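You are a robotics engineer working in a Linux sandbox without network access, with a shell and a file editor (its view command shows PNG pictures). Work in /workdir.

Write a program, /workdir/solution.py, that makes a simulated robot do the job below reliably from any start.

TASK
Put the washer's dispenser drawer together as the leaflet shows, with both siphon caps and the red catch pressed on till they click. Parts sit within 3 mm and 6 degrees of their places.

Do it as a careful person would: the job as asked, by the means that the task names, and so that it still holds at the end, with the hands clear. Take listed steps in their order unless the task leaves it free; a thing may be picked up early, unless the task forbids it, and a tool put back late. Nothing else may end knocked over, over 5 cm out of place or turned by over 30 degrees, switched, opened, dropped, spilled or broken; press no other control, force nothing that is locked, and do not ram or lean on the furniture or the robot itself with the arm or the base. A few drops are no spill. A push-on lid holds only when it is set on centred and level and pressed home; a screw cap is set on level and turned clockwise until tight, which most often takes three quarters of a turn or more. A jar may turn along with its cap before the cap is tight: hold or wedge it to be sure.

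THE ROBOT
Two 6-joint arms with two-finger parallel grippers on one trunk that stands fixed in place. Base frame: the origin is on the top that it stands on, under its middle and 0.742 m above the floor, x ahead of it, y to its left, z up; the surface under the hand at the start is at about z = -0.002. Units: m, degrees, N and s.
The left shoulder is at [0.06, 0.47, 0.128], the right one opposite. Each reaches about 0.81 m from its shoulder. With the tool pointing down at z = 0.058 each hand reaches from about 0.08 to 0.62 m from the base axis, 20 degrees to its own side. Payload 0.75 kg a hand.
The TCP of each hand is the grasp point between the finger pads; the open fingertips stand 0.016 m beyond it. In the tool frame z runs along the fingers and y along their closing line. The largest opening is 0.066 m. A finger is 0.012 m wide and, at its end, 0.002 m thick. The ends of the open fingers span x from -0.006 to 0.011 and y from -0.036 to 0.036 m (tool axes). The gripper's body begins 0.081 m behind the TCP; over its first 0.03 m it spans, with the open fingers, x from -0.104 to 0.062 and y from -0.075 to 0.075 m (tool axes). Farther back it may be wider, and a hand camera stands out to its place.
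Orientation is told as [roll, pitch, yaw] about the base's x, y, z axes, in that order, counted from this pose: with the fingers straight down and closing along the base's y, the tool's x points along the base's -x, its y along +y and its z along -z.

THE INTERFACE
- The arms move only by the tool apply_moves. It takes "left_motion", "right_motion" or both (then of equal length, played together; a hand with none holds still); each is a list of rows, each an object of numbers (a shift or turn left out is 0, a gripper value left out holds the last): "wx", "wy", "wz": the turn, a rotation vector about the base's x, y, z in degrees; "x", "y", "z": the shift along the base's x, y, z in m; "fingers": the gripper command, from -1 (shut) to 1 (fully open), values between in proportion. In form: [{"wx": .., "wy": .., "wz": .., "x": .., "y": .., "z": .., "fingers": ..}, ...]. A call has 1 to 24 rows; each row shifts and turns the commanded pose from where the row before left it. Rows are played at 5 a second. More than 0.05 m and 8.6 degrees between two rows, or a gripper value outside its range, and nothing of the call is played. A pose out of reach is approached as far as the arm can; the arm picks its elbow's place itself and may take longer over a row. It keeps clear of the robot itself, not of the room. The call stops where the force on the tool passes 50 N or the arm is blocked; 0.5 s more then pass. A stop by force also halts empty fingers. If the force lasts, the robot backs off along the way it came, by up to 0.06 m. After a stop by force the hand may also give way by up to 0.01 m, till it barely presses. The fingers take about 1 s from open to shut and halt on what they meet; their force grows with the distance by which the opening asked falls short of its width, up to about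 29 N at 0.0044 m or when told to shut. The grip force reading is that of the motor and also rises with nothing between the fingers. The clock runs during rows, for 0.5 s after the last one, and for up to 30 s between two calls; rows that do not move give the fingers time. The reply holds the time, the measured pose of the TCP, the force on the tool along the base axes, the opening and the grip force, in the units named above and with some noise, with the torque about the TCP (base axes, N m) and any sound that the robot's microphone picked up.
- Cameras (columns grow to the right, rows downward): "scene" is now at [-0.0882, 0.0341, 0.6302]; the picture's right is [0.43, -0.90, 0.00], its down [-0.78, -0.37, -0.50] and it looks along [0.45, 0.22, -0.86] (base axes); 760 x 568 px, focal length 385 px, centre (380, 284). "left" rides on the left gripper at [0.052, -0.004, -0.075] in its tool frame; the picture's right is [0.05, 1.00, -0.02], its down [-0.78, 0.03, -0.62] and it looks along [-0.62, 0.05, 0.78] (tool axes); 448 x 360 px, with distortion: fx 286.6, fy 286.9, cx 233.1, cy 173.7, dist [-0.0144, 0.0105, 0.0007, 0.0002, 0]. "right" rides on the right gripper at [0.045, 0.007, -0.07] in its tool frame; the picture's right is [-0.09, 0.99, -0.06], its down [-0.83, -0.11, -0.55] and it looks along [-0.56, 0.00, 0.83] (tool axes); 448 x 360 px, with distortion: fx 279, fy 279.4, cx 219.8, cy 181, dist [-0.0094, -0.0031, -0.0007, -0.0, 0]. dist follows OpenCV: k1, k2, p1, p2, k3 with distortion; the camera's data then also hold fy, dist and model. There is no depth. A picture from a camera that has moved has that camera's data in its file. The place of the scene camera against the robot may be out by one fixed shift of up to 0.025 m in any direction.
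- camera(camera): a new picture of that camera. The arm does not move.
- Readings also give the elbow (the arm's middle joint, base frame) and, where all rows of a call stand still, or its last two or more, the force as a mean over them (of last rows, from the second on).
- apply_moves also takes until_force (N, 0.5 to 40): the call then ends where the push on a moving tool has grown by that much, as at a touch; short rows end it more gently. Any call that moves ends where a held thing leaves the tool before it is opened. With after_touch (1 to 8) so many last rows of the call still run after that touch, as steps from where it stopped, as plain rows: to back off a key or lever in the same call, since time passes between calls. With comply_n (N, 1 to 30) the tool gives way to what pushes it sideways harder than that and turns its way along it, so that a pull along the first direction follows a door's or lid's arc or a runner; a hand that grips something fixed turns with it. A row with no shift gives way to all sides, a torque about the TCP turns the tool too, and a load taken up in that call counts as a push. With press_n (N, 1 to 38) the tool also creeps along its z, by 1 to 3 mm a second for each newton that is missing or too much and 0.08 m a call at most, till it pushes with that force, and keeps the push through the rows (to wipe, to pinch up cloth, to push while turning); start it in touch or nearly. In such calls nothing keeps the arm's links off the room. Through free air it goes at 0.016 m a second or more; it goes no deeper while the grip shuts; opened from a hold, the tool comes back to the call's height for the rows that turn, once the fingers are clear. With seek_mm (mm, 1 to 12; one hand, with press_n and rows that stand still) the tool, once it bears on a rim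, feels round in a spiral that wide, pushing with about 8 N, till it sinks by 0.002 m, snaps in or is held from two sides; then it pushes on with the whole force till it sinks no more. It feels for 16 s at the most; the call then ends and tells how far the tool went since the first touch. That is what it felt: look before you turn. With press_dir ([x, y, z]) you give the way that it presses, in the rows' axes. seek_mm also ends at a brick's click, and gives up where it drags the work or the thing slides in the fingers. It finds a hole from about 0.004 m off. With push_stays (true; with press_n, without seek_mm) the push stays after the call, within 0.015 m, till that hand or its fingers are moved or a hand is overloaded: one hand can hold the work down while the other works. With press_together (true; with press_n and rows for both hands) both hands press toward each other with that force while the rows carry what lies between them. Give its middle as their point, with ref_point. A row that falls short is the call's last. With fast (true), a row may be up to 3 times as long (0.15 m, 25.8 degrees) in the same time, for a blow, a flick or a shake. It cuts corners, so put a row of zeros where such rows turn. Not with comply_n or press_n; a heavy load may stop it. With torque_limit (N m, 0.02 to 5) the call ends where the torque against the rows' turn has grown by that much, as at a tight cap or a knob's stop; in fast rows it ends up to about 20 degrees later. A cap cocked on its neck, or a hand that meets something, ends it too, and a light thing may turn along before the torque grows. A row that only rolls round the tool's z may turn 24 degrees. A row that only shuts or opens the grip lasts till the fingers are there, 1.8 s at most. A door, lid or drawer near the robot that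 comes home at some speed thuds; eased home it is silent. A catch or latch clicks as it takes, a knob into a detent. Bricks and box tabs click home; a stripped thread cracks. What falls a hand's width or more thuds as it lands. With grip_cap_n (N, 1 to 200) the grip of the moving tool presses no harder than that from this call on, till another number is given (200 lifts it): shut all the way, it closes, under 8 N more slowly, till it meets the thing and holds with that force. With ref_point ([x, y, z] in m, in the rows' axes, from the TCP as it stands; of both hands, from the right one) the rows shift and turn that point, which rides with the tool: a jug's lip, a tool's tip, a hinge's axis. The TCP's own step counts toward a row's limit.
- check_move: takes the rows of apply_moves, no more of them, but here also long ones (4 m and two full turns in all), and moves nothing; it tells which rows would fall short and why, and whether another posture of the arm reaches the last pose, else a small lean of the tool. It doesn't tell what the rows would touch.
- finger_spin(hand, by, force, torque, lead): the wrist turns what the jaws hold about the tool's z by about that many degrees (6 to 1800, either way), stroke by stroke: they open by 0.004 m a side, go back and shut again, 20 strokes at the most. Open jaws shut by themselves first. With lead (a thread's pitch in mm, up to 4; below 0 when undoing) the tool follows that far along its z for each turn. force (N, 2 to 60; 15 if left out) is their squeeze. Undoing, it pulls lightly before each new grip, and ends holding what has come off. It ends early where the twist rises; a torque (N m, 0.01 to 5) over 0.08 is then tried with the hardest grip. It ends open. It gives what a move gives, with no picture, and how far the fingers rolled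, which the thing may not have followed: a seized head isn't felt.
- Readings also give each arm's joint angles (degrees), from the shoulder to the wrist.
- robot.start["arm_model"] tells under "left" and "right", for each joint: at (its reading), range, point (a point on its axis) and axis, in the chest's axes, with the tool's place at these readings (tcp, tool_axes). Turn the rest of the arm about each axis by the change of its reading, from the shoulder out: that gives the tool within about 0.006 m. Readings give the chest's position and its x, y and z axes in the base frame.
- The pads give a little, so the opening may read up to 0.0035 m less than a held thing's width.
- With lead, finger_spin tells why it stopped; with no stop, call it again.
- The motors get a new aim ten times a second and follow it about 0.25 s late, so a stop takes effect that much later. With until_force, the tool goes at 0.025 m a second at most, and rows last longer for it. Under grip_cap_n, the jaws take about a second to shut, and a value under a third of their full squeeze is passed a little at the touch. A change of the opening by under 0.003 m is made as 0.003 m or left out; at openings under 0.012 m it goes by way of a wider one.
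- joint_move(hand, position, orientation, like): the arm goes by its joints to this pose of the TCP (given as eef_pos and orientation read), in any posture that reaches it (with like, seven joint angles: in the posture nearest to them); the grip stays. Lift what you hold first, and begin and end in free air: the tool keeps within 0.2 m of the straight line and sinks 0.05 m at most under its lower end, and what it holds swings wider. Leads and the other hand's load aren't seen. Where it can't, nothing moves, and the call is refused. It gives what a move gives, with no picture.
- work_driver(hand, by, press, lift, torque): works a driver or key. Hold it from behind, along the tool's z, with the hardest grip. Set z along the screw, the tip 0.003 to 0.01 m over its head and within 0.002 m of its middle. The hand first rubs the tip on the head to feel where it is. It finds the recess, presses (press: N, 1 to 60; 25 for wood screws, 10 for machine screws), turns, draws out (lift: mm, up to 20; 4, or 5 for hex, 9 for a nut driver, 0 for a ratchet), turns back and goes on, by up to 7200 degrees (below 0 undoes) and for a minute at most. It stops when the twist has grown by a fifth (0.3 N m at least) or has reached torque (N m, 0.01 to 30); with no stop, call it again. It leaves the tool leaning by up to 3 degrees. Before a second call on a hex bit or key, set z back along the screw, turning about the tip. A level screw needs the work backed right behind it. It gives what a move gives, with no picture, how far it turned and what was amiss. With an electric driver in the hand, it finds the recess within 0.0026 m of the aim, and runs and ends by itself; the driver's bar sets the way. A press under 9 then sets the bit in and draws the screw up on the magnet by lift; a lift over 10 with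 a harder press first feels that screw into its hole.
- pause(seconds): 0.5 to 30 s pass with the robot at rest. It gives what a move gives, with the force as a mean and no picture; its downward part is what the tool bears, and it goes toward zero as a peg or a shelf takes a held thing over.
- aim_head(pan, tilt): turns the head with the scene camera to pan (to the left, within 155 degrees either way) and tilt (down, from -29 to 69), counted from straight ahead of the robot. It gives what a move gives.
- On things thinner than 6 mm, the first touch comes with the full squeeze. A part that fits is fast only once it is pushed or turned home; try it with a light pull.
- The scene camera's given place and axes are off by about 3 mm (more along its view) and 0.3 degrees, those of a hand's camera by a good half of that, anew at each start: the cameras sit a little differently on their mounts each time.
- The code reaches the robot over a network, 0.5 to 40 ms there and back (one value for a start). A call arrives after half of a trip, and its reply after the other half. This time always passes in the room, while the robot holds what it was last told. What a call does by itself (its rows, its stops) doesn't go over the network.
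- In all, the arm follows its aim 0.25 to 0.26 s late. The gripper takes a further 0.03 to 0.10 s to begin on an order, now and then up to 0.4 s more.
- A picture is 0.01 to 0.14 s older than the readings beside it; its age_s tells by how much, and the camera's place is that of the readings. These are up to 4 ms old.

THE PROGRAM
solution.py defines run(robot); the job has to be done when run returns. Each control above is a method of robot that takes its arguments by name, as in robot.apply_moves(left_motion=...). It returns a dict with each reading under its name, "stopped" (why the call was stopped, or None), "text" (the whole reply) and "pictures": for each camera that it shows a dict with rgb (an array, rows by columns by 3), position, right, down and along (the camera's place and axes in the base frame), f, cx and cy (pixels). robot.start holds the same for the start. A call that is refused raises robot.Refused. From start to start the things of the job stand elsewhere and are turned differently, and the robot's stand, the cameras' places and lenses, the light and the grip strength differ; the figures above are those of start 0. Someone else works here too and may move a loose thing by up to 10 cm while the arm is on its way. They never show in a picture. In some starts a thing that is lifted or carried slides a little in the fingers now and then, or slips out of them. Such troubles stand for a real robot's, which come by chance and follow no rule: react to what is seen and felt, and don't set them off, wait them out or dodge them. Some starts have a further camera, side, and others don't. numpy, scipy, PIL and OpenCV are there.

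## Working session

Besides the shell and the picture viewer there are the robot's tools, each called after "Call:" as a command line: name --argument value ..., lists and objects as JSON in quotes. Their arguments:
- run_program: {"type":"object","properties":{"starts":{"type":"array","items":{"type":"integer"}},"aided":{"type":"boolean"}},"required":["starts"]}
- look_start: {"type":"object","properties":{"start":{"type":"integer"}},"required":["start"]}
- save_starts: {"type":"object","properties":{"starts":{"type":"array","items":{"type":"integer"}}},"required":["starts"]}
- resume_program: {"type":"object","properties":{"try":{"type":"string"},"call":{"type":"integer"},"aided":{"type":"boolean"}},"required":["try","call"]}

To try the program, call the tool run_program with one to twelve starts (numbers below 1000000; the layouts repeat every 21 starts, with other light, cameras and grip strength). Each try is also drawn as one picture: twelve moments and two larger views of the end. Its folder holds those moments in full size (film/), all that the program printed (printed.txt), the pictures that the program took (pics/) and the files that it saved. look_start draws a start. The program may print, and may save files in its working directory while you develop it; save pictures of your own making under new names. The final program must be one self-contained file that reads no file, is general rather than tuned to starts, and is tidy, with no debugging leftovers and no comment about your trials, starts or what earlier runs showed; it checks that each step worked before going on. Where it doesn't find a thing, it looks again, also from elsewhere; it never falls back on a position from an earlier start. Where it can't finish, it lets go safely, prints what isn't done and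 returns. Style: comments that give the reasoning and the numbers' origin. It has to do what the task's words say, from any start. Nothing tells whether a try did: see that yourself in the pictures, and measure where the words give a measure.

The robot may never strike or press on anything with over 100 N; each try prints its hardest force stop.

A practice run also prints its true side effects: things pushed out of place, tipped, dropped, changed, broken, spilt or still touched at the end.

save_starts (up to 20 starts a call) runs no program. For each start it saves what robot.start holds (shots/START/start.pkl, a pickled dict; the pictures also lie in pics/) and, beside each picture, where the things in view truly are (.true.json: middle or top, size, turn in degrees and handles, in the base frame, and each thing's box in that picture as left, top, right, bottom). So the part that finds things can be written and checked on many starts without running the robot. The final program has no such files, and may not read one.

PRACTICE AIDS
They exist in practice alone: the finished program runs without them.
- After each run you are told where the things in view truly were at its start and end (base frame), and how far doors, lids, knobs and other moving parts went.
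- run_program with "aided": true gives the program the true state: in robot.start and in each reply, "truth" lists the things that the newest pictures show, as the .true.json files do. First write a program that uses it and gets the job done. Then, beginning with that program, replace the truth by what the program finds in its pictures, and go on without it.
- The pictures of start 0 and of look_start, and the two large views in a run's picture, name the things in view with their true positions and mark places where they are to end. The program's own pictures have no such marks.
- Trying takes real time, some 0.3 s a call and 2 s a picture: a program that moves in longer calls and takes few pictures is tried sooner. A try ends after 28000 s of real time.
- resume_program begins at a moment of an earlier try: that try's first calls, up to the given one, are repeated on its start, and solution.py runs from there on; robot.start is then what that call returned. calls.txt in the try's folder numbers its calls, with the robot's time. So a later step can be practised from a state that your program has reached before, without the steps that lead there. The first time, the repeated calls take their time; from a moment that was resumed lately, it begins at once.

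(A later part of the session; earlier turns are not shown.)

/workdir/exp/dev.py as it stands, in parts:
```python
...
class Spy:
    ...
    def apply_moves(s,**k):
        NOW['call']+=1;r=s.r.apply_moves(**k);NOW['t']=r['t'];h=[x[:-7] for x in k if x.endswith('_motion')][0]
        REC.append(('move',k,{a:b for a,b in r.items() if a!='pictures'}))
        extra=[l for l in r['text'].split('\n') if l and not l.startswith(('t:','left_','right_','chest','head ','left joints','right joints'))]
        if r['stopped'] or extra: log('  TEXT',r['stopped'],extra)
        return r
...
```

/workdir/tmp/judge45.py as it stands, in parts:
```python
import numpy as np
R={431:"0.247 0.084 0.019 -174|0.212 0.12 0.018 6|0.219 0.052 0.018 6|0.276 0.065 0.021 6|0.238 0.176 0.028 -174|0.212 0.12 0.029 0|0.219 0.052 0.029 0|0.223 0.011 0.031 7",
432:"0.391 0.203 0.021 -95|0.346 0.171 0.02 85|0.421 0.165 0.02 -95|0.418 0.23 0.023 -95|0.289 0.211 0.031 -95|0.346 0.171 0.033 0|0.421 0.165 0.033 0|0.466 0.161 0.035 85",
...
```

Call:
run_program --starts '[641,642,643,644,645,646,647,648,649,650]'

```text
start 641: the program ran to its end; ended at 690 s after 570 calls; force stops 0; side effects: none; picture: runs/052_start641/film.png
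truly, at the start (base frame, m): dispenser drawer middle [0.246, 0.091, 0.019], turned -176.0 degrees; softener insert middle [0.196, 0.397, 0.014], turned 61.0 degrees; bleach insert middle [0.354, 0.292, 0.014], turned -156.0 degrees; liquid gate middle [0.396, 0.05, 0.023], turned 84.0 degrees; fascia panel middle [0.169, -0.129, 0.025], turned -135.0 degrees; softener siphon cap middle [0.342, -0.228, 0.003], turned -173.0 degrees; bleach siphon cap middle [0.271, 0.527, 0.003], turned -160.0 degrees; descaler sachets box middle [0.656, 0.728, 0.067], turned -103.0 degrees
truly, at the end (base frame, m): dispenser drawer middle [0.251, 0.083, 0.019], turned -175.0 degrees; softener insert middle [0.217, 0.12, 0.018], turned 5.0 degrees; bleach insert middle [0.222, 0.053, 0.018], turned 5.0 degrees; liquid gate middle [0.279, 0.063, 0.021], turned 5.0 degrees; fascia panel middle [0.244, 0.175, 0.028], turned -175.0 degrees; softener siphon cap middle [0.217, 0.12, 0.029], turned -145.0 degrees; bleach siphon cap middle [0.222, 0.053, 0.029], turned 4.0 degrees

start 642: the program ran to its end; ended at 777 s after 649 calls; force stops 0; side effects: none; picture: runs/052_start642/film.png
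truly, at the start (base frame, m): dispenser drawer middle [0.386, 0.205, 0.021], turned -95.0 degrees; softener insert middle [0.217, -0.085, 0.016], turned 159.0 degrees; bleach insert middle [0.301, 0.382, 0.016], turned 142.0 degrees; liquid gate middle [0.233, 0.16, 0.025], turned 82.0 degrees; fascia panel middle [0.117, 0.015, 0.028], turned -94.0 degrees; softener siphon cap middle [0.305, -0.062, 0.003], turned -63.0 degrees; bleach siphon cap middle [0.335, 0.073, 0.003], turned 86.0 degrees; release catch middle [0.245, 0.283, 0.002], turned -130.0 degrees; slotted block middle [0.233, 0.16, 0.003], turned -98.0 degrees; dispenser drawer leaflet middle [0.614, 0.121, 0.119], turned -94.0 degrees
truly, at the end (base frame, m): dispenser drawer middle [0.392, 0.202, 0.021], turned -93.0 degrees; softener insert middle [0.348, 0.17, 0.02], turned 87.0 degrees; bleach insert middle [0.421, 0.165, 0.02], turned -93.0 degrees; liquid gate middle [0.417, 0.23, 0.023], turned -93.0 degrees; fascia panel middle [0.289, 0.208, 0.031], turned -93.0 degrees; softener siphon cap middle [0.348, 0.17, 0.033], turned 11.0 degrees; bleach siphon cap middle [0.421, 0.165, 0.033], turned 56.0 degrees; release catch middle [0.467, 0.163, 0.035], turned 85.0 degrees; slotted block middle [0.233, 0.16, 0.003], turned -98.0 degrees; descaler sachets box middle [0.583, 0.638, 0.027], turned -87.0 degrees
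Trying again: the catch has swivelled in the fingers
Trying again: the catch has swivelled in the fingers

start 643: the program ran to its end; ended at 741 s after 619 calls; force stops 0; side effects: none; picture: runs/052_start643/film.png
truly, at the start (base frame, m): dispenser drawer middle [0.138, 0.118, 0.022], turned -164.0 degrees; softener insert middle [0.285, -0.009, 0.016], turned 173.0 degrees; bleach insert middle [0.262, 0.411, 0.016], turned -161.0 degrees; liquid gate middle [0.22, 0.314, 0.026], turned -28.0 degrees; fascia panel middle [0.372, -0.027, 0.028], turned 84.0 degrees; softener siphon cap middle [0.27, 0.142, 0.004], turned -70.0 degrees; bleach siphon cap middle [0.198, 0.424, 0.004], turned -88.0 degrees; release catch middle [0.135, -0.022, 0.002], turned 166.0 degrees; descaler sachets box middle [0.429, 0.726, 0.077], turned -91.0 degrees; slotted block middle [0.22, 0.314, 0.003], turned 152.0 degrees; dispenser drawer leaflet middle [0.52, 0.182, 0.118], turned -93.0 degrees
truly, at the end (base frame, m): dispenser drawer middle [0.141, 0.119, 0.022], turned -165.0 degrees; softener insert middle [0.096, 0.151, 0.021], turned 15.0 degrees; bleach insert middle [0.116, 0.08, 0.021], turned 15.0 degrees; liquid gate middle [0.176, 0.103, 0.024], turned 15.0 degrees; fascia panel middle [0.114, 0.218, 0.031], turned -165.0 degrees; softener siphon cap middle [0.096, 0.151, 0.033], turned -166.0 degrees; bleach siphon cap middle [0.116, 0.08, 0.033], turned -88.0 degrees; release catch middle [0.128, 0.035, 0.035], turned -165.0 degrees; slotted block middle [0.22, 0.314, 0.003], turned 152.0 degrees; descaler sachets box middle [0.429, 0.726, 0.077], turned -91.0 degrees; dispenser drawer leaflet middle [0.52, 0.182, 0.118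], turned -93.0 degrees

start 644: the program ran to its end; ended at 736 s after 599 calls; force stops 0; side effects: none; picture: runs/052_start644/film.png
truly, at the start (base frame, m): dispenser drawer middle [0.375, 0.205, 0.022], turned -174.0 degrees; softener insert middle [0.262, 0.417, 0.017], turned 101.0 degrees; bleach insert middle [0.083, 0.255, 0.017], turned 67.0 degrees; liquid gate middle [0.299, -0.071, 0.026], turned 122.0 degrees; fascia panel middle [0.204, -0.26, 0.029], turned 104.0 degrees; softener siphon cap middle [0.162, -0.04, 0.004], turned 3.0 degrees; bleach siphon cap middle [0.423, -0.127, 0.004], turned -154.0 degrees; release catch middle [0.301, 0.043, 0.002], turned -10.0 degrees; slotted block middle [0.299, -0.071, 0.003], turned -58.0 degrees; dispenser drawer leaflet middle [0.653, 0.104, 0.119], turned -87.0 degrees; descaler sachets box middle [0.556, 0.578, 0.069], turned -98.0 degrees
truly, at the end (base frame, m): dispenser drawer middle [0.383, 0.204, 0.022], turned -175.0 degrees; softener insert middle [0.344, 0.244, 0.021], turned -176.0 degrees; bleach insert middle [0.351, 0.168, 0.021], turned -175.0 degrees; liquid gate middle [0.415, 0.181, 0.024], turned 5.0 degrees; fascia panel middle [0.375, 0.307, 0.032], turned -175.0 degrees; softener siphon cap middle [0.344, 0.244, 0.034], turned -175.0 degrees; bleach siphon cap middle [0.351, 0.168, 0.034], turned -176.0 degrees; release catch middle [0.354, 0.122, 0.036], turned -175.0 degrees; descaler sachets box middle [0.556, 0.578, 0.069], turned -98.0 degrees; slotted block middle [0.299, -0.071, 0.003], turned -58.0 degrees

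start 645: the program ran to its end; ended at 715 s after 605 calls; force stops 0; side effects: none; picture: runs/052_start645/film.png
truly, at the start (base frame, m): dispenser drawer middle [0.4, 0.105, 0.027], turned 104.0 degrees; softener insert middle [0.186, 0.289, 0.022], turned 86.0 degrees; bleach insert middle [0.083, 0.293, 0.022], turned 123.0 degrees; liquid gate middle [0.352, -0.08, 0.031], turned 89.0 degrees; fascia panel middle [0.168, -0.227, 0.034], turned -38.0 degrees; softener siphon cap middle [0.204, 0.039, 0.009], turned -86.0 degrees; bleach siphon cap middle [0.358, 0.243, 0.009], turned 92.0 degrees; release catch middle [0.43, 0.3, 0.007], turned -139.0 degrees; slotted block middle [0.352, -0.08, 0.008], turned -91.0 degrees; dispenser drawer leaflet middle [0.609, 0.154, 0.123], turned -84.0 degrees; descaler sachets box middle [0.512, 0.674, 0.075], turned -117.0 degrees
truly, at the end (base frame, m): dispenser drawer middle [0.371, 0.124, 0.027], turned 102.0 degrees; softener insert middle [0.407, 0.168, 0.026], turned 102.0 degrees; bleach insert middle [0.334, 0.152, 0.026], turned 102.0 degrees; liquid gate middle [0.354, 0.09, 0.029], turned 102.0 degrees; fascia panel middle [0.473, 0.146, 0.037], turned 102.0 degrees; softener siphon cap middle [0.407, 0.168, 0.039], turned 176.0 degrees; bleach siphon cap middle [0.334, 0.152, 0.039], turned 177.0 degrees; release catch middle [0.287, 0.142, 0.041], turned 102.0 degrees; descaler sachets box middle [0.512, 0.674, 0.075], turned -117.0 degrees; slotted block middle [0.352, -0.08, 0.008], turned -91.0 degrees

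start 646: the program ran to its end; ended at 930 s after 772 calls; force stops 0; side effects: none; picture: runs/052_start646/film.png
truly, at the start (base frame, m): dispenser drawer middle [0.181, 0.09, 0.02], turned 175.0 degrees; softener insert middle [0.313, -0.103, 0.015], turned 4.0 degrees; bleach insert middle [0.27, 0.329, 0.015], turned 40.0 degrees; liquid gate middle [0.368, 0.031, 0.024], turned -115.0 degrees; fascia panel middle [0.146, -0.169, 0.026], turned 33.0 degrees; softener siphon cap middle [0.066, 0.313, 0.003], turned -31.0 degrees; bleach siphon cap middle [0.297, 0.239, 0.003], turned -91.0 degrees; release catch middle [0.308, -0.293, 0.001], turned 91.0 degrees; descaler sachets box middle [0.618, 0.658, 0.053], turned -46.0 degrees
truly, at the end (base frame, m): dispenser drawer middle [0.182, 0.083, 0.02], turned 173.0 degrees; softener insert middle [0.154, 0.128, 0.019], turned 173.0 degrees; bleach insert middle [0.144, 0.057, 0.019], turned 83.0 degrees; liquid gate middle [0.207, 0.056, 0.022], turned 173.0 degrees; fascia panel middle [0.193, 0.182, 0.029], turned 173.0 degrees; softener siphon cap middle [0.154, 0.128, 0.031], turned -156.0 degrees; bleach siphon cap middle [0.144, 0.057, 0.031], turned -22.0 degrees; release catch middle [0.139, 0.012, 0.033], turned -7.0 degrees; descaler sachets box middle [0.618, 0.658, 0.053], turned -46.0 degrees
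Trying again: stopped in row 14 (left hand): the held thing left the tool; the commanded pose is now the measured one

start 647: the program ran to its end; ended at 781 s after 671 calls; force stops 0; side effects: none; picture: runs/052_start647/film.png
truly, at the start (base frame, m): dispenser drawer middle [0.265, 0.147, 0.028], turned 97.0 degrees; softener insert middle [0.339, -0.078, 0.023], turned 140.0 degrees; bleach insert middle [0.282, 0.313, 0.023], turned -133.0 degrees; liquid gate middle [0.04, 0.12, 0.032], turned 17.0 degrees; fascia panel middle [0.126, -0.293, 0.035], turned 120.0 degrees; softener siphon cap middle [0.095, 0.267, 0.009], turned 4.0 degrees; bleach siphon cap middle [0.01, 0.293, 0.009], turned -31.0 degrees; descaler sachets box middle [0.522, 0.572, 0.078], turned -133.0 degrees; dispenser drawer leaflet middle [0.507, 0.159, 0.136], turned -91.0 degrees
truly, at the end (base frame, m): dispenser drawer middle [0.271, 0.139, 0.028], turned 97.0 degrees; softener insert middle [0.311, 0.18, 0.027], turned 97.0 degrees; bleach insert middle [0.235, 0.171, 0.027], turned -173.0 degrees; liquid gate middle [0.25, 0.106, 0.03], turned -83.0 degrees; fascia panel middle [0.377, 0.151, 0.038], turned 97.0 degrees; softener siphon cap middle [0.311, 0.18, 0.04], turned -174.0 degrees; bleach siphon cap middle [0.235, 0.171, 0.04], turned 136.0 degrees; release catch middle [0.187, 0.166, 0.042], turned 96.0 degrees; descaler sachets box middle [0.522, 0.572, 0.078], turned -133.0 degrees; dispenser drawer leaflet middle [0.507, 0.159, 0.136], turned -91.0 degrees

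start 648: the program ran to its end; ended at 599 s after 529 calls; force stops 0; side effects: none; picture: runs/052_start648/film.png
truly, at the start (base frame, m): dispenser drawer middle [0.416, 0.211, 0.024], turned -12.0 degrees; softener insert middle [0.203, 0.023, 0.019], turned 156.0 degrees; bleach insert middle [0.361, 0.359, 0.019], turned -52.0 degrees; liquid gate middle [0.466, 0.048, 0.028], turned 57.0 degrees; fascia panel middle [0.115, 0.007, 0.03], turned -62.0 degrees; softener siphon cap middle [0.269, 0.146, 0.007], turned 80.0 degrees; bleach siphon cap middle [0.245, 0.324, 0.007], turned -11.0 degrees; release catch middle [0.425, -0.124, 0.006], turned -144.0 degrees
truly, at the end (base frame, m): dispenser drawer middle [0.419, 0.211, 0.024], turned -13.0 degrees; softener insert middle [0.442, 0.165, 0.023], turned -13.0 degrees; bleach insert middle [0.457, 0.232, 0.023], turned -103.0 degrees; liquid gate middle [0.397, 0.24, 0.026], turned 166.0 degrees; fascia panel middle [0.397, 0.119, 0.033], turned -13.0 degrees; softener siphon cap middle [0.442, 0.165, 0.034], turned 77.0 degrees; bleach siphon cap middle [0.457, 0.232, 0.034], turned 61.0 degrees

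start 649: the program ran to its end; ended at 776 s after 636 calls; force stops 0; side effects: none; picture: runs/052_start649/film.png
truly, at the start (base frame, m): dispenser drawer middle [0.202, -0.062, 0.021], turned 173.0 degrees; softener insert middle [0.198, 0.267, 0.016], turned -45.0 degrees; bleach insert middle [0.139, 0.158, 0.016], turned 139.0 degrees; liquid gate middle [0.369, -0.036, 0.024], turned -98.0 degrees; fascia panel middle [0.485, -0.02, 0.027], turned 70.0 degrees; softener siphon cap middle [0.39, 0.33, 0.004], turned -96.0 degrees; bleach siphon cap middle [0.308, 0.202, 0.004], turned 134.0 degrees; release catch middle [0.206, 0.078, 0.002], turned 174.0 degrees; slotted block middle [0.369, -0.036, 0.003], turned -99.0 degrees; dispenser drawer leaflet middle [0.66, -0.056, 0.13], turned -99.0 degrees
truly, at the end (base frame, m): dispenser drawer middle [0.202, -0.072, 0.021], turned 176.0 degrees; softener insert middle [0.172, -0.031, 0.02], turned 176.0 degrees; bleach insert middle [0.167, -0.1, 0.02], turned 176.0 degrees; liquid gate middle [0.228, -0.097, 0.023], turned -4.0 degrees; fascia panel middle [0.209, 0.024, 0.03], turned 176.0 degrees; softener siphon cap middle [0.172, -0.031, 0.031], turned 26.0 degrees; bleach siphon cap middle [0.167, -0.1, 0.031], turned 57.0 degrees; release catch middle [0.163, -0.143, 0.033], turned -4.0 degrees

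start 650: the program ran to its end; ended at 945 s after 769 calls; force stops 0; side effects: none; picture: runs/052_start650/film.png
truly, at the start (base frame, m): dispenser drawer middle [0.226, 0.1, 0.022], turned 107.0 degrees; softener insert middle [0.462, 0.161, 0.017], turned 86.0 degrees; bleach insert middle [0.445, 0.285, 0.017], turned 129.0 degrees; liquid gate middle [0.351, -0.054, 0.026], turned 76.0 degrees; fascia panel middle [0.183, -0.11, 0.029], turned 3.0 degrees; softener siphon cap middle [0.332, 0.317, 0.003], turned 175.0 degrees; bleach siphon cap middle [0.42, 0.093, 0.003], turned 12.0 degrees; release catch middle [0.284, 0.235, 0.002], turned -39.0 degrees; slotted block middle [0.351, -0.054, 0.003], turned -104.0 degrees; dispenser drawer leaflet middle [0.638, 0.127, 0.13], turned -87.0 degrees; descaler sachets box middle [0.619, 0.718, 0.071], turned -96.0 degrees
truly, at the end (base frame, m): dispenser drawer middle [0.223, 0.1, 0.022], turned 107.0 degrees; softener insert middle [0.254, 0.147, 0.021], turned 107.0 degrees; bleach insert middle [0.182, 0.124, 0.021], turned -163.0 degrees; liquid gate middle [0.208, 0.063, 0.024], turned -72.0 degrees; fascia panel middle [0.325, 0.132, 0.032], turned 107.0 degrees; softener siphon cap middle [0.254, 0.147, 0.034], turned 2.0 degrees; bleach siphon cap middle [0.182, 0.124, 0.034], turned 170.0 degrees; release catch middle [0.134, 0.111, 0.036], turned -73.0 degrees
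Trying again: stopped in row 12 (left hand): the held thing left the tool; the commanded pose is now the measured one
Trying again: stopped in row 7 (right hand): the held thing left the tool; the commanded pose is now the measured one
```

```bash
cd /workdir && python - <<'E'
import re
s=open('tmp/judge45.py').read()
R='''R={630:"0.153 0.224 0.026 24|0.202 0.2 0.025 24|0.171 0.266 0.025 -156|0.116 0.233 0.028 -156|0.194 0.132 0.036 24|0.202 0.2 0.038 0|0.171 0.266 0.038 0|0.152 0.307 0.04 -156",
631:"0.267 0.099 0.021 65|0.315 0.111 0.02 -115|0.255 0.139 0.02 -25|0.236 0.085 0.023 -115|0.351 0.06 0.03 64|0.315 0.111 0.031 0|0.255 0.139 0.031 0|0.217 0.158 0.033 65",
632:"0.138 0.141 0.021 163|0.117 0.19 0.02 163|0.096 0.121 0.02 -107|0.159 0.109 0.023 163|0.166 0.237 0.031 163|0.117 0.19 0.033 0|0.096 0.121 0.033 0|0.084 0.078 0.035 -16",
633:"0.078 0.143 0.017 -99|0.034 0.116 0.016 81|0.102 0.106 0.016 171|0.105 0.167 0.019 -99|-0.017 0.158 0.027 -99|0.034 0.116 0.028 0|0.102 0.106 0.028 0|0.145 0.1 0.03 -99",
634:"0.407 0.186 0.018 -85|0.371 0.148 0.017 95|0.44 0.154 0.017 95|0.428 0.215 0.02 95|0.31 0.177 0.027 -85|0.371 0.148 0.029 0|0.44 0.154 0.029 0|0.484 0.159 0.031 96",
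635:"0.442 0.185 0.028 174|0.411 0.234 0.027 -6|0.403 0.158 0.027 -96|0.469 0.157 0.03 -6|0.454 0.291 0.038 174|0.411 0.234 0.04 0|0.403 0.158 0.04 0|0.397 0.11 0.042 174",
636:"0.275 0.072 0.023 -132|0.225 0.073 0.022 -132|0.275 0.029 0.022 49|0.309 0.077 0.025 -132|0.205 0.134 0.032 -132|0.225 0.073 0.033 0|0.275 0.029 0.033 0|0.306 0.001 0.035 -132",
637:"0.192 0.164 0.019 -99|0.145 0.137 0.018 81|0.218 0.123 0.018 171|0.221 0.188 0.021 80|0.09 0.181 0.029 -99|0.145 0.137 0.03 0|0.218 0.123 0.03 0",
638:"0.428 0.218 0.028 27|0.479 0.195 0.027 27|0.445 0.26 0.027 117|0.391 0.225 0.03 -153|0.475 0.127 0.037 28|0.479 0.195 0.039 0|0.445 0.26 0.039 0|0.423 0.302 0.041 -153",
639:"0.194 0.166 0.02 -30|0.202 0.114 0.019 150|0.238 0.175 0.019 60|0.182 0.199 0.022 150|0.146 0.082 0.029 -30|0.202 0.114 0.03 0|0.238 0.175 0.03 0|0.26 0.212 0.032 -30",
640:"0.379 -0.024 0.022 56|0.435 -0.018 0.02 56|0.373 0.023 0.02 146|0.341 -0.035 0.024 56|0.466 -0.082 0.031 56|0.435 -0.018 0.033 0|0.373 0.023 0.033 0|0.333 0.05 0.035 55",
641:"0.251 0.083 0.019 -175|0.217 0.12 0.018 5|0.222 0.053 0.018 5|0.279 0.063 0.021 5|0.244 0.175 0.028 -175|0.217 0.12 0.029 0|0.222 0.053 0.029 0",
642:"0.392 0.202 0.021 -93|0.348 0.17 0.02 87|0.421 0.165 0.02 -93|0.417 0.23 0.023 -93|0.289 0.208 0.031 -93|0.348 0.17 0.033 0|0.421 0.165 0.033 0|0.467 0.163 0.035 85",
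643:"0.141 0.119 0.022 -165|0.096 0.151 0.021 15|0.116 0.08 0.021 15|0.176 0.103 0.024 15|0.114 0.218 0.031 -165|0.096 0.151 0.033 0|0.116 0.08 0.033 0|0.128 0.035 0.035 -165",
644:"0.383 0.204 0.022 -175|0.344 0.244 0.021 -176|0.351 0.168 0.021 -175|0.415 0.181 0.024 5|0.375 0.307 0.032 -175|0.344 0.244 0.034 0|0.351 0.168 0.034 0|0.354 0.122 0.036 -175",
645:"0.371 0.124 0.027 102|0.407 0.168 0.026 102|0.334 0.152 0.026 102|0.354 0.09 0.029 102|0.473 0.146 0.037 102|0.407 0.168 0.039 0|0.334 0.152 0.039 0|0.287 0.142 0.041 102",
646:"0.182 0.083 0.02 173|0.154 0.128 0.019 173|0.144 0.057 0.019 83|0.207 0.056 0.022 173|0.193 0.182 0.029 173|0.154 0.128 0.031 0|0.144 0.057 0.031 0|0.139 0.012 0.033 -7",
647:"0.271 0.139 0.028 97|0.311 0.18 0.027 97|0.235 0.171 0.027 -173|0.25 0.106 0.03 -83|0.377 0.151 0.038 97|0.311 0.18 0.04 0|0.235 0.171 0.04 0|0.187 0.166 0.042 96",
648:"0.419 0.211 0.024 -13|0.442 0.165 0.023 -13|0.457 0.232 0.023 -103|0.397 0.24 0.026 166|0.397 0.119 0.033 -13|0.442 0.165 0.034 0|0.457 0.232 0.034 0",
649:"0.202 -0.072 0.021 176|0.172 -0.031 0.02 176|0.167 -0.1 0.02 176|0.228 -0.097 0.023 -4|0.209 0.024 0.03 176|0.172 -0.031 0.031 0|0.167 -0.1 0.031 0|0.163 -0.143 0.033 -4",
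650:"0.223 0.1 0.022 107|0.254 0.147 0.021 107|0.182 0.124 0.021 -163|0.208 0.063 0.024 -72|0.325 0.132 0.032 107|0.254 0.147 0.034 0|0.182 0.124 0.034 0|0.134 0.111 0.036 -73"}
'''
exec('import numpy as np\n'+R+s[s.index('P0='):])
E
tail -qn1 runs/051_start637/calls.txt runs/052_start641/calls.txt runs/052_start648/calls.txt; cat runs/05[12]*/printed.txt | grep -vc "Trying again"; cp runs/038_start427/solution.py solution.py
```

```text
630 s 1.008 mm [0.7 0.8 1.5 0.4 1.  1.1 1.6] deg [0, 0, 0, 0, 0]
631 s 0.924 mm [0.3 0.5 0.7 0.2 0.4 0.6 1.1] deg [0, 0, 0, -1, 0]
632 s 1.004 mm [1.  0.8 1.2 1.4 1.2 1.1 1.1] deg [0, 0, 0, 0, 1]
633 s 0.963 mm [1.1 0.1 0.6 0.7 1.1 0.3 0.8] deg [0, 0, 0, 0, 0]
634 s 0.981 mm [2.1 1.4 1.  1.1 2.1 1.4 0.4] deg [0, 0, 0, 0, 1]
635 s 1.061 mm [1.5 1.4 0.5 1.  1.5 1.5 1.2] deg [0, 0, 0, 0, 0]
636 s 0.934 mm [1.3 0.4 0.2 0.8 1.4 0.6 0.5] deg [0, 1, 0, 0, 0]
637 s 1.031 mm [1.2 1.5 1.3 0.8 1.3 1.6] deg [0, 0, -1, 0]
638 s 1.019 mm [1.4 1.5 1.2 1.1 1.4 1.5 1.1] deg [0, 0, 0, 1, 0]
639 s 0.971 mm [0.8 0.6 0.8 0.8 1.2 1.1 1.5] deg [0, 0, 0, 0, 0]
640 s 1.046 mm [1.2 1.2 1.  1.3 1.1 1.  1.1] deg [0, 0, 0, 0, -1]
641 s 0.924 mm [1.7 0.8 0.7 1.1 1.7 0.9] deg [0, 0, 0, 0]
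642 s 1.024 mm [0.6 0.7 0.6 0.8 0.8 0.9 0.6] deg [0, 0, 0, 0, -2]
643 s 1.024 mm [0.4 0.6 0.7 1.  0.6 0.7 0.9] deg [0, 0, 0, 0, 0]
644 s 1.043 mm [0.1 1.3 1.2 1.6 0.3 1.4 0.7] deg [-1, 0, 0, 0, 0]
645 s 1.040 mm [1.2 1.4 0.8 0.3 1.3 1.4 0.4] deg [0, 0, 0, 0, 0]
646 s 0.997 mm [0.6 0.7 0.4 1.3 0.6 0.7 0.6] deg [0, 0, 0, 0, 0]
647 s 1.064 mm [0.7 0.6 0.2 1.1 0.7 0.6 0.9] deg [0, 0, 0, 0, -1]
648 s 0.951 mm [0.5 0.1 1.3 1.1 0.8 0.7] deg [0, 0, -1, 0]
649 s 0.965 mm [1.2 1.  0.5 0.6 1.5 1.3 1.6] deg [0, 0, 0, 0, 0]
650 s 1.064 mm [0.8 1.3 0.7 0.9 0.8 1.3 1.6] deg [0, 0, 1, 0, 0]
605 725.8 s apply_moves
570 690.4 s apply_moves
529 598.8 s apply_moves
0
```

Call:
resume_program --try "051_start637" --call 605 --aided true

```text
start 637: the program ran to its end; ended at 726 s after 3 calls; force stops 0; side effects: none; picture: runs/053_start637/film.png
truly, at the start (base frame, m): dispenser drawer middle [0.189, 0.167, 0.019], turned -100.0 degrees; softener insert middle [0.258, -0.004, 0.014], turned -61.0 degrees; bleach insert middle [0.245, 0.363, 0.014], turned 3.0 degrees; liquid gate middle [0.374, -0.067, 0.023], turned 82.0 degrees; fascia panel middle [0.388, 0.08, 0.026], turned -9.0 degrees; softener siphon cap middle [0.451, 0.368, 0.001], turned -3.0 degrees; bleach siphon cap middle [0.42, 0.24, 0.001], turned 124.0 degrees; release catch middle [0.116, 0.053, -0.001], turned 20.0 degrees
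truly, at the end (base frame, m): dispenser drawer middle [0.192, 0.164, 0.019], turned -99.0 degrees; softener insert middle [0.145, 0.137, 0.018], turned 81.0 degrees; bleach insert middle [0.218, 0.123, 0.018], turned 171.0 degrees; liquid gate middle [0.221, 0.188, 0.021], turned 80.0 degrees; fascia panel middle [0.09, 0.181, 0.029], turned -99.0 degrees; softener siphon cap middle [0.145, 0.137, 0.03], turned -24.0 degrees; bleach siphon cap middle [0.218, 0.123, 0.03], turned 5.0 degrees; descaler sachets box middle [0.611, 0.653, 0.073], turned -105.0 degrees; slotted block middle [0.375, -0.067, 0.0], turned -98.0 degrees
[] [0.1, 0.1, -4.4]
release catch [ 0.2 -0.5  0.2] 0
softener siphon cap [-1.1  0.6 -0.6] 0
bleach siphon cap [ 1.3  0.6 -0.6] 0
```

Call:
resume_program --try "052_start641" --call 570 --aided true

```text
start 641: the program ran to its end; ended at 690 s after 3 calls; force stops 0; side effects: none; picture: runs/054_start641/film.png
truly, at the start (base frame, m): dispenser drawer middle [0.246, 0.091, 0.019], turned -176.0 degrees; softener insert middle [0.196, 0.397, 0.014], turned 61.0 degrees; bleach insert middle [0.354, 0.292, 0.014], turned -156.0 degrees; liquid gate middle [0.396, 0.05, 0.023], turned 84.0 degrees; fascia panel middle [0.169, -0.129, 0.025], turned -135.0 degrees; softener siphon cap middle [0.342, -0.228, 0.003], turned -173.0 degrees; bleach siphon cap middle [0.271, 0.527, 0.003], turned -160.0 degrees; descaler sachets box middle [0.656, 0.728, 0.067], turned -103.0 degrees
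truly, at the end (base frame, m): dispenser drawer middle [0.251, 0.083, 0.019], turned -175.0 degrees; softener insert middle [0.217, 0.12, 0.018], turned 5.0 degrees; bleach insert middle [0.222, 0.053, 0.018], turned 5.0 degrees; liquid gate middle [0.279, 0.063, 0.021], turned 5.0 degrees; fascia panel middle [0.244, 0.175, 0.028], turned -175.0 degrees; softener siphon cap middle [0.217, 0.12, 0.029], turned -145.0 degrees; bleach siphon cap middle [0.222, 0.053, 0.029], turned 4.0 degrees
[] [3.8, -0.2, 2.0]
softener siphon cap [-0.9 -1.3 -0.4] 0
bleach siphon cap [-0.  -0.9 -0.4] 0
```

Call:
resume_program --try "052_start648" --call 529 --aided true

```text
start 648: the program ran to its end; ended at 599 s after 3 calls; force stops 0; side effects: none; picture: runs/055_start648/film.png
truly, at the start (base frame, m): dispenser drawer middle [0.416, 0.211, 0.024], turned -12.0 degrees; softener insert middle [0.203, 0.023, 0.019], turned 156.0 degrees; bleach insert middle [0.361, 0.359, 0.019], turned -52.0 degrees; liquid gate middle [0.466, 0.048, 0.028], turned 57.0 degrees; fascia panel middle [0.115, 0.007, 0.03], turned -62.0 degrees; softener siphon cap middle [0.269, 0.146, 0.007], turned 80.0 degrees; bleach siphon cap middle [0.245, 0.324, 0.007], turned -11.0 degrees; release catch middle [0.425, -0.124, 0.006], turned -144.0 degrees
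truly, at the end (base frame, m): dispenser drawer middle [0.419, 0.211, 0.024], turned -13.0 degrees; softener insert middle [0.442, 0.165, 0.023], turned -13.0 degrees; bleach insert middle [0.457, 0.232, 0.023], turned -103.0 degrees; liquid gate middle [0.397, 0.24, 0.026], turned 166.0 degrees; fascia panel middle [0.397, 0.119, 0.033], turned -13.0 degrees; softener siphon cap middle [0.442, 0.165, 0.034], turned 77.0 degrees; bleach siphon cap middle [0.457, 0.232, 0.034], turned 61.0 degrees; release catch middle [0.467, 0.274, 0.036], turned -13.0 degrees
[] [5.1, -0.5, 2.8]
release catch [ 0.2  0.3 -0.7] 0
softener siphon cap [ 0.4 -0.2 -0.7] 0
bleach siphon cap [-0.  -0.  -0.7] 0
```

```bash
cd /workdir && cp final_051.py solution.py && cmp solution.py runs/052_start650/solution.py && echo restored
```

```text
restored
```

```bash
cd /workdir && python - <<'E'
s=open('runs/038_start427/solution.py').read()
s=s.replace("    T={}\n","    T={}\n    robot.apply_moves(left_motion=[dict(y=-0.025,x=0.002,wz=-3)]*15)\n")
open('solution.py','w').write(s)
E
```

```text
(no output)
```

Call:
resume_program --try "052_start641" --call 570 --aided true

```text
start 641: the program ran to its end; ended at 694 s after 4 calls; force stops 0; side effects: none; picture: runs/056_start641/film.png
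truly, at the start (base frame, m): dispenser drawer middle [0.246, 0.091, 0.019], turned -176.0 degrees; softener insert middle [0.196, 0.397, 0.014], turned 61.0 degrees; bleach insert middle [0.354, 0.292, 0.014], turned -156.0 degrees; liquid gate middle [0.396, 0.05, 0.023], turned 84.0 degrees; fascia panel middle [0.169, -0.129, 0.025], turned -135.0 degrees; softener siphon cap middle [0.342, -0.228, 0.003], turned -173.0 degrees; bleach siphon cap middle [0.271, 0.527, 0.003], turned -160.0 degrees; descaler sachets box middle [0.656, 0.728, 0.067], turned -103.0 degrees
truly, at the end (base frame, m): dispenser drawer middle [0.251, 0.083, 0.019], turned -175.0 degrees; softener insert middle [0.217, 0.12, 0.018], turned 5.0 degrees; bleach insert middle [0.222, 0.053, 0.018], turned 5.0 degrees; liquid gate middle [0.279, 0.063, 0.021], turned 5.0 degrees; fascia panel middle [0.244, 0.175, 0.028], turned -175.0 degrees; softener siphon cap middle [0.217, 0.12, 0.029], turned -145.0 degrees; bleach siphon cap middle [0.222, 0.053, 0.029], turned 4.0 degrees; release catch middle [0.225, 0.011, 0.031], turned 4.0 degrees; slotted block middle [0.396, 0.05, 0.002], turned -96.0 degrees; dispenser drawer leaflet middle [0.602, 0.153, 0.118], turned -95.0 degrees
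[] [3.8, -0.2, 2.0]
release catch [ 0.7 -0.5 -0.4] 0
softener siphon cap [-0.9 -1.3 -0.4] 0
bleach siphon cap [-0.  -0.9 -0.4] 0
```

```bash
cd /workdir && cp final_051.py solution.py && cmp solution.py runs/052_start650/solution.py && echo restored; python - <<'E'
from PIL import Image, ImageDraw
import glob,os
for r in ('052_start646','052_start650'):
    fs=sorted((f for f in glob.glob('runs/%s/pics/*.png'%r)),key=lambda f:int(os.path.basename(f).split('_')[0]))[20:]
    fs=[fs[int(i*len(fs)/99)] for i in range(99)] if len(fs)>99 else fs
    W=Image.new('RGB',(124*11,100*9))
    for i,f in enumerate(fs):
        im=Image.open(f).convert('RGB').resize((124,100));ImageDraw.Draw(im).text((2,2),os.path.basename(f)[:5],fill=(255,255,0));W.paste(im,(124*(i%11),100*(i//11)))
    W.save('tmp/%s.png'%r)
E
```

```text
restored
```

View /workdir/tmp/052_start646.png

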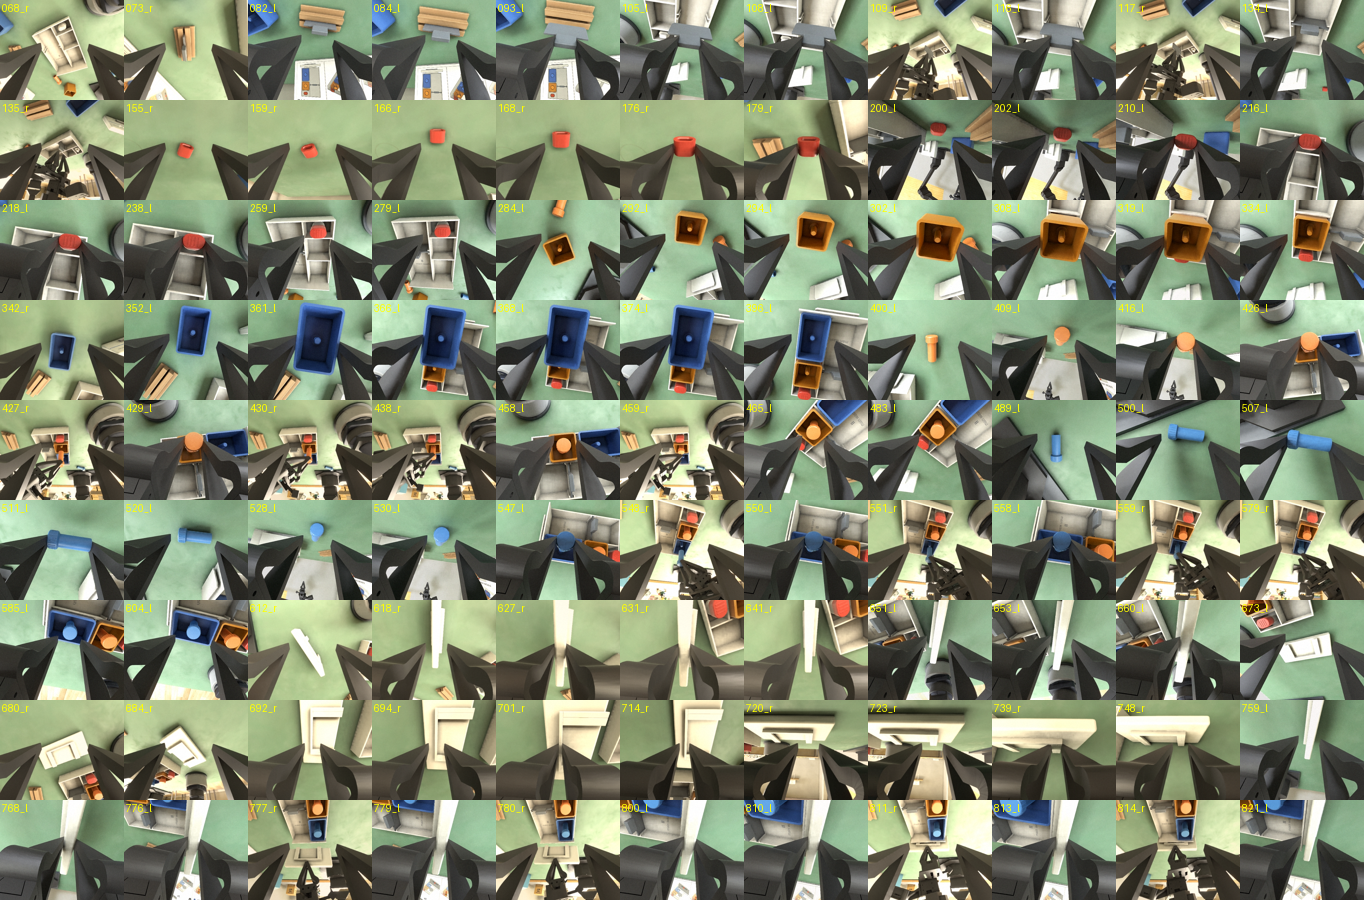

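View /workdir/tmp/052_start650.png

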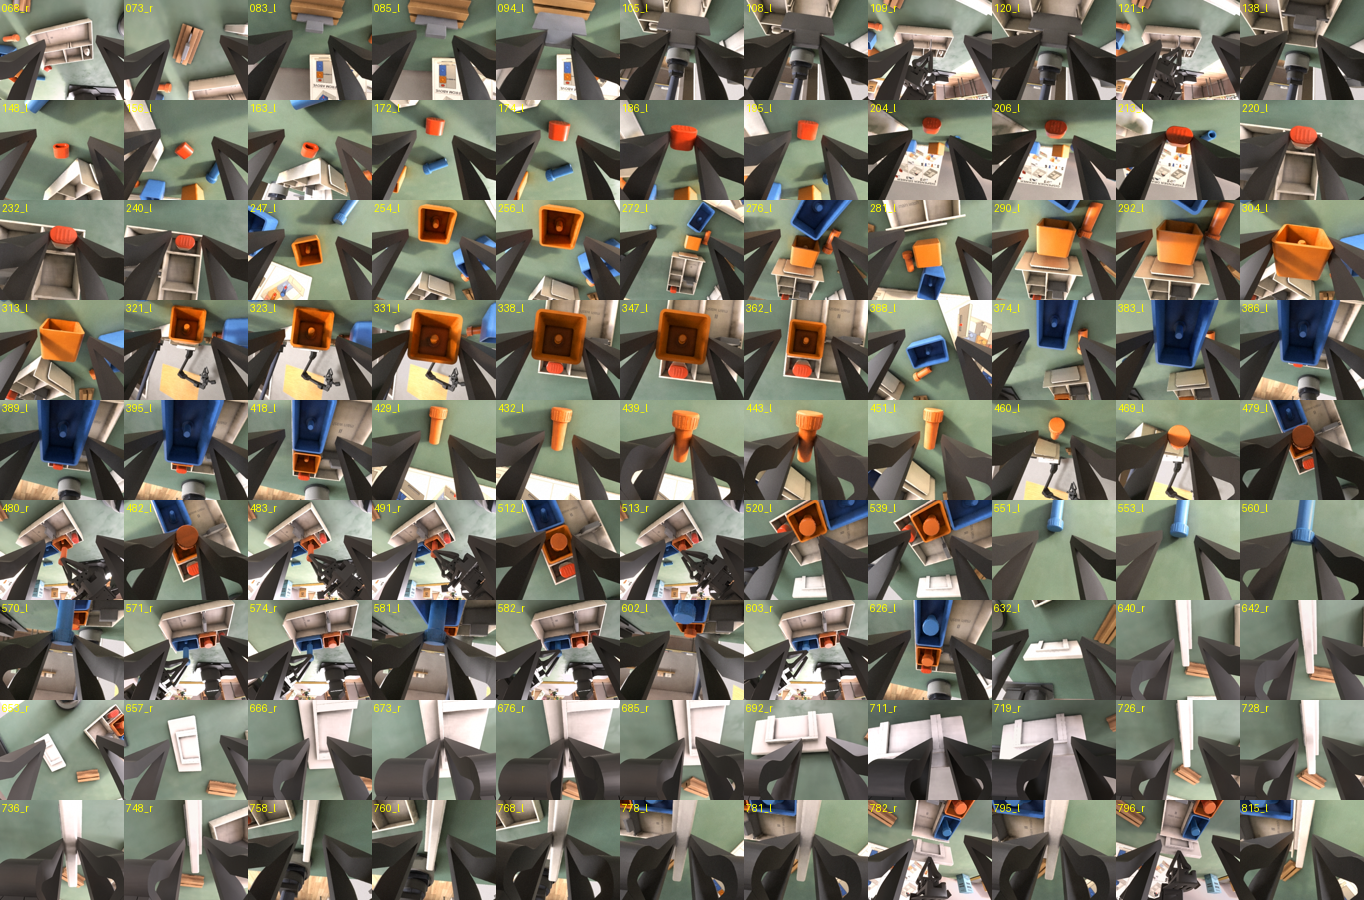

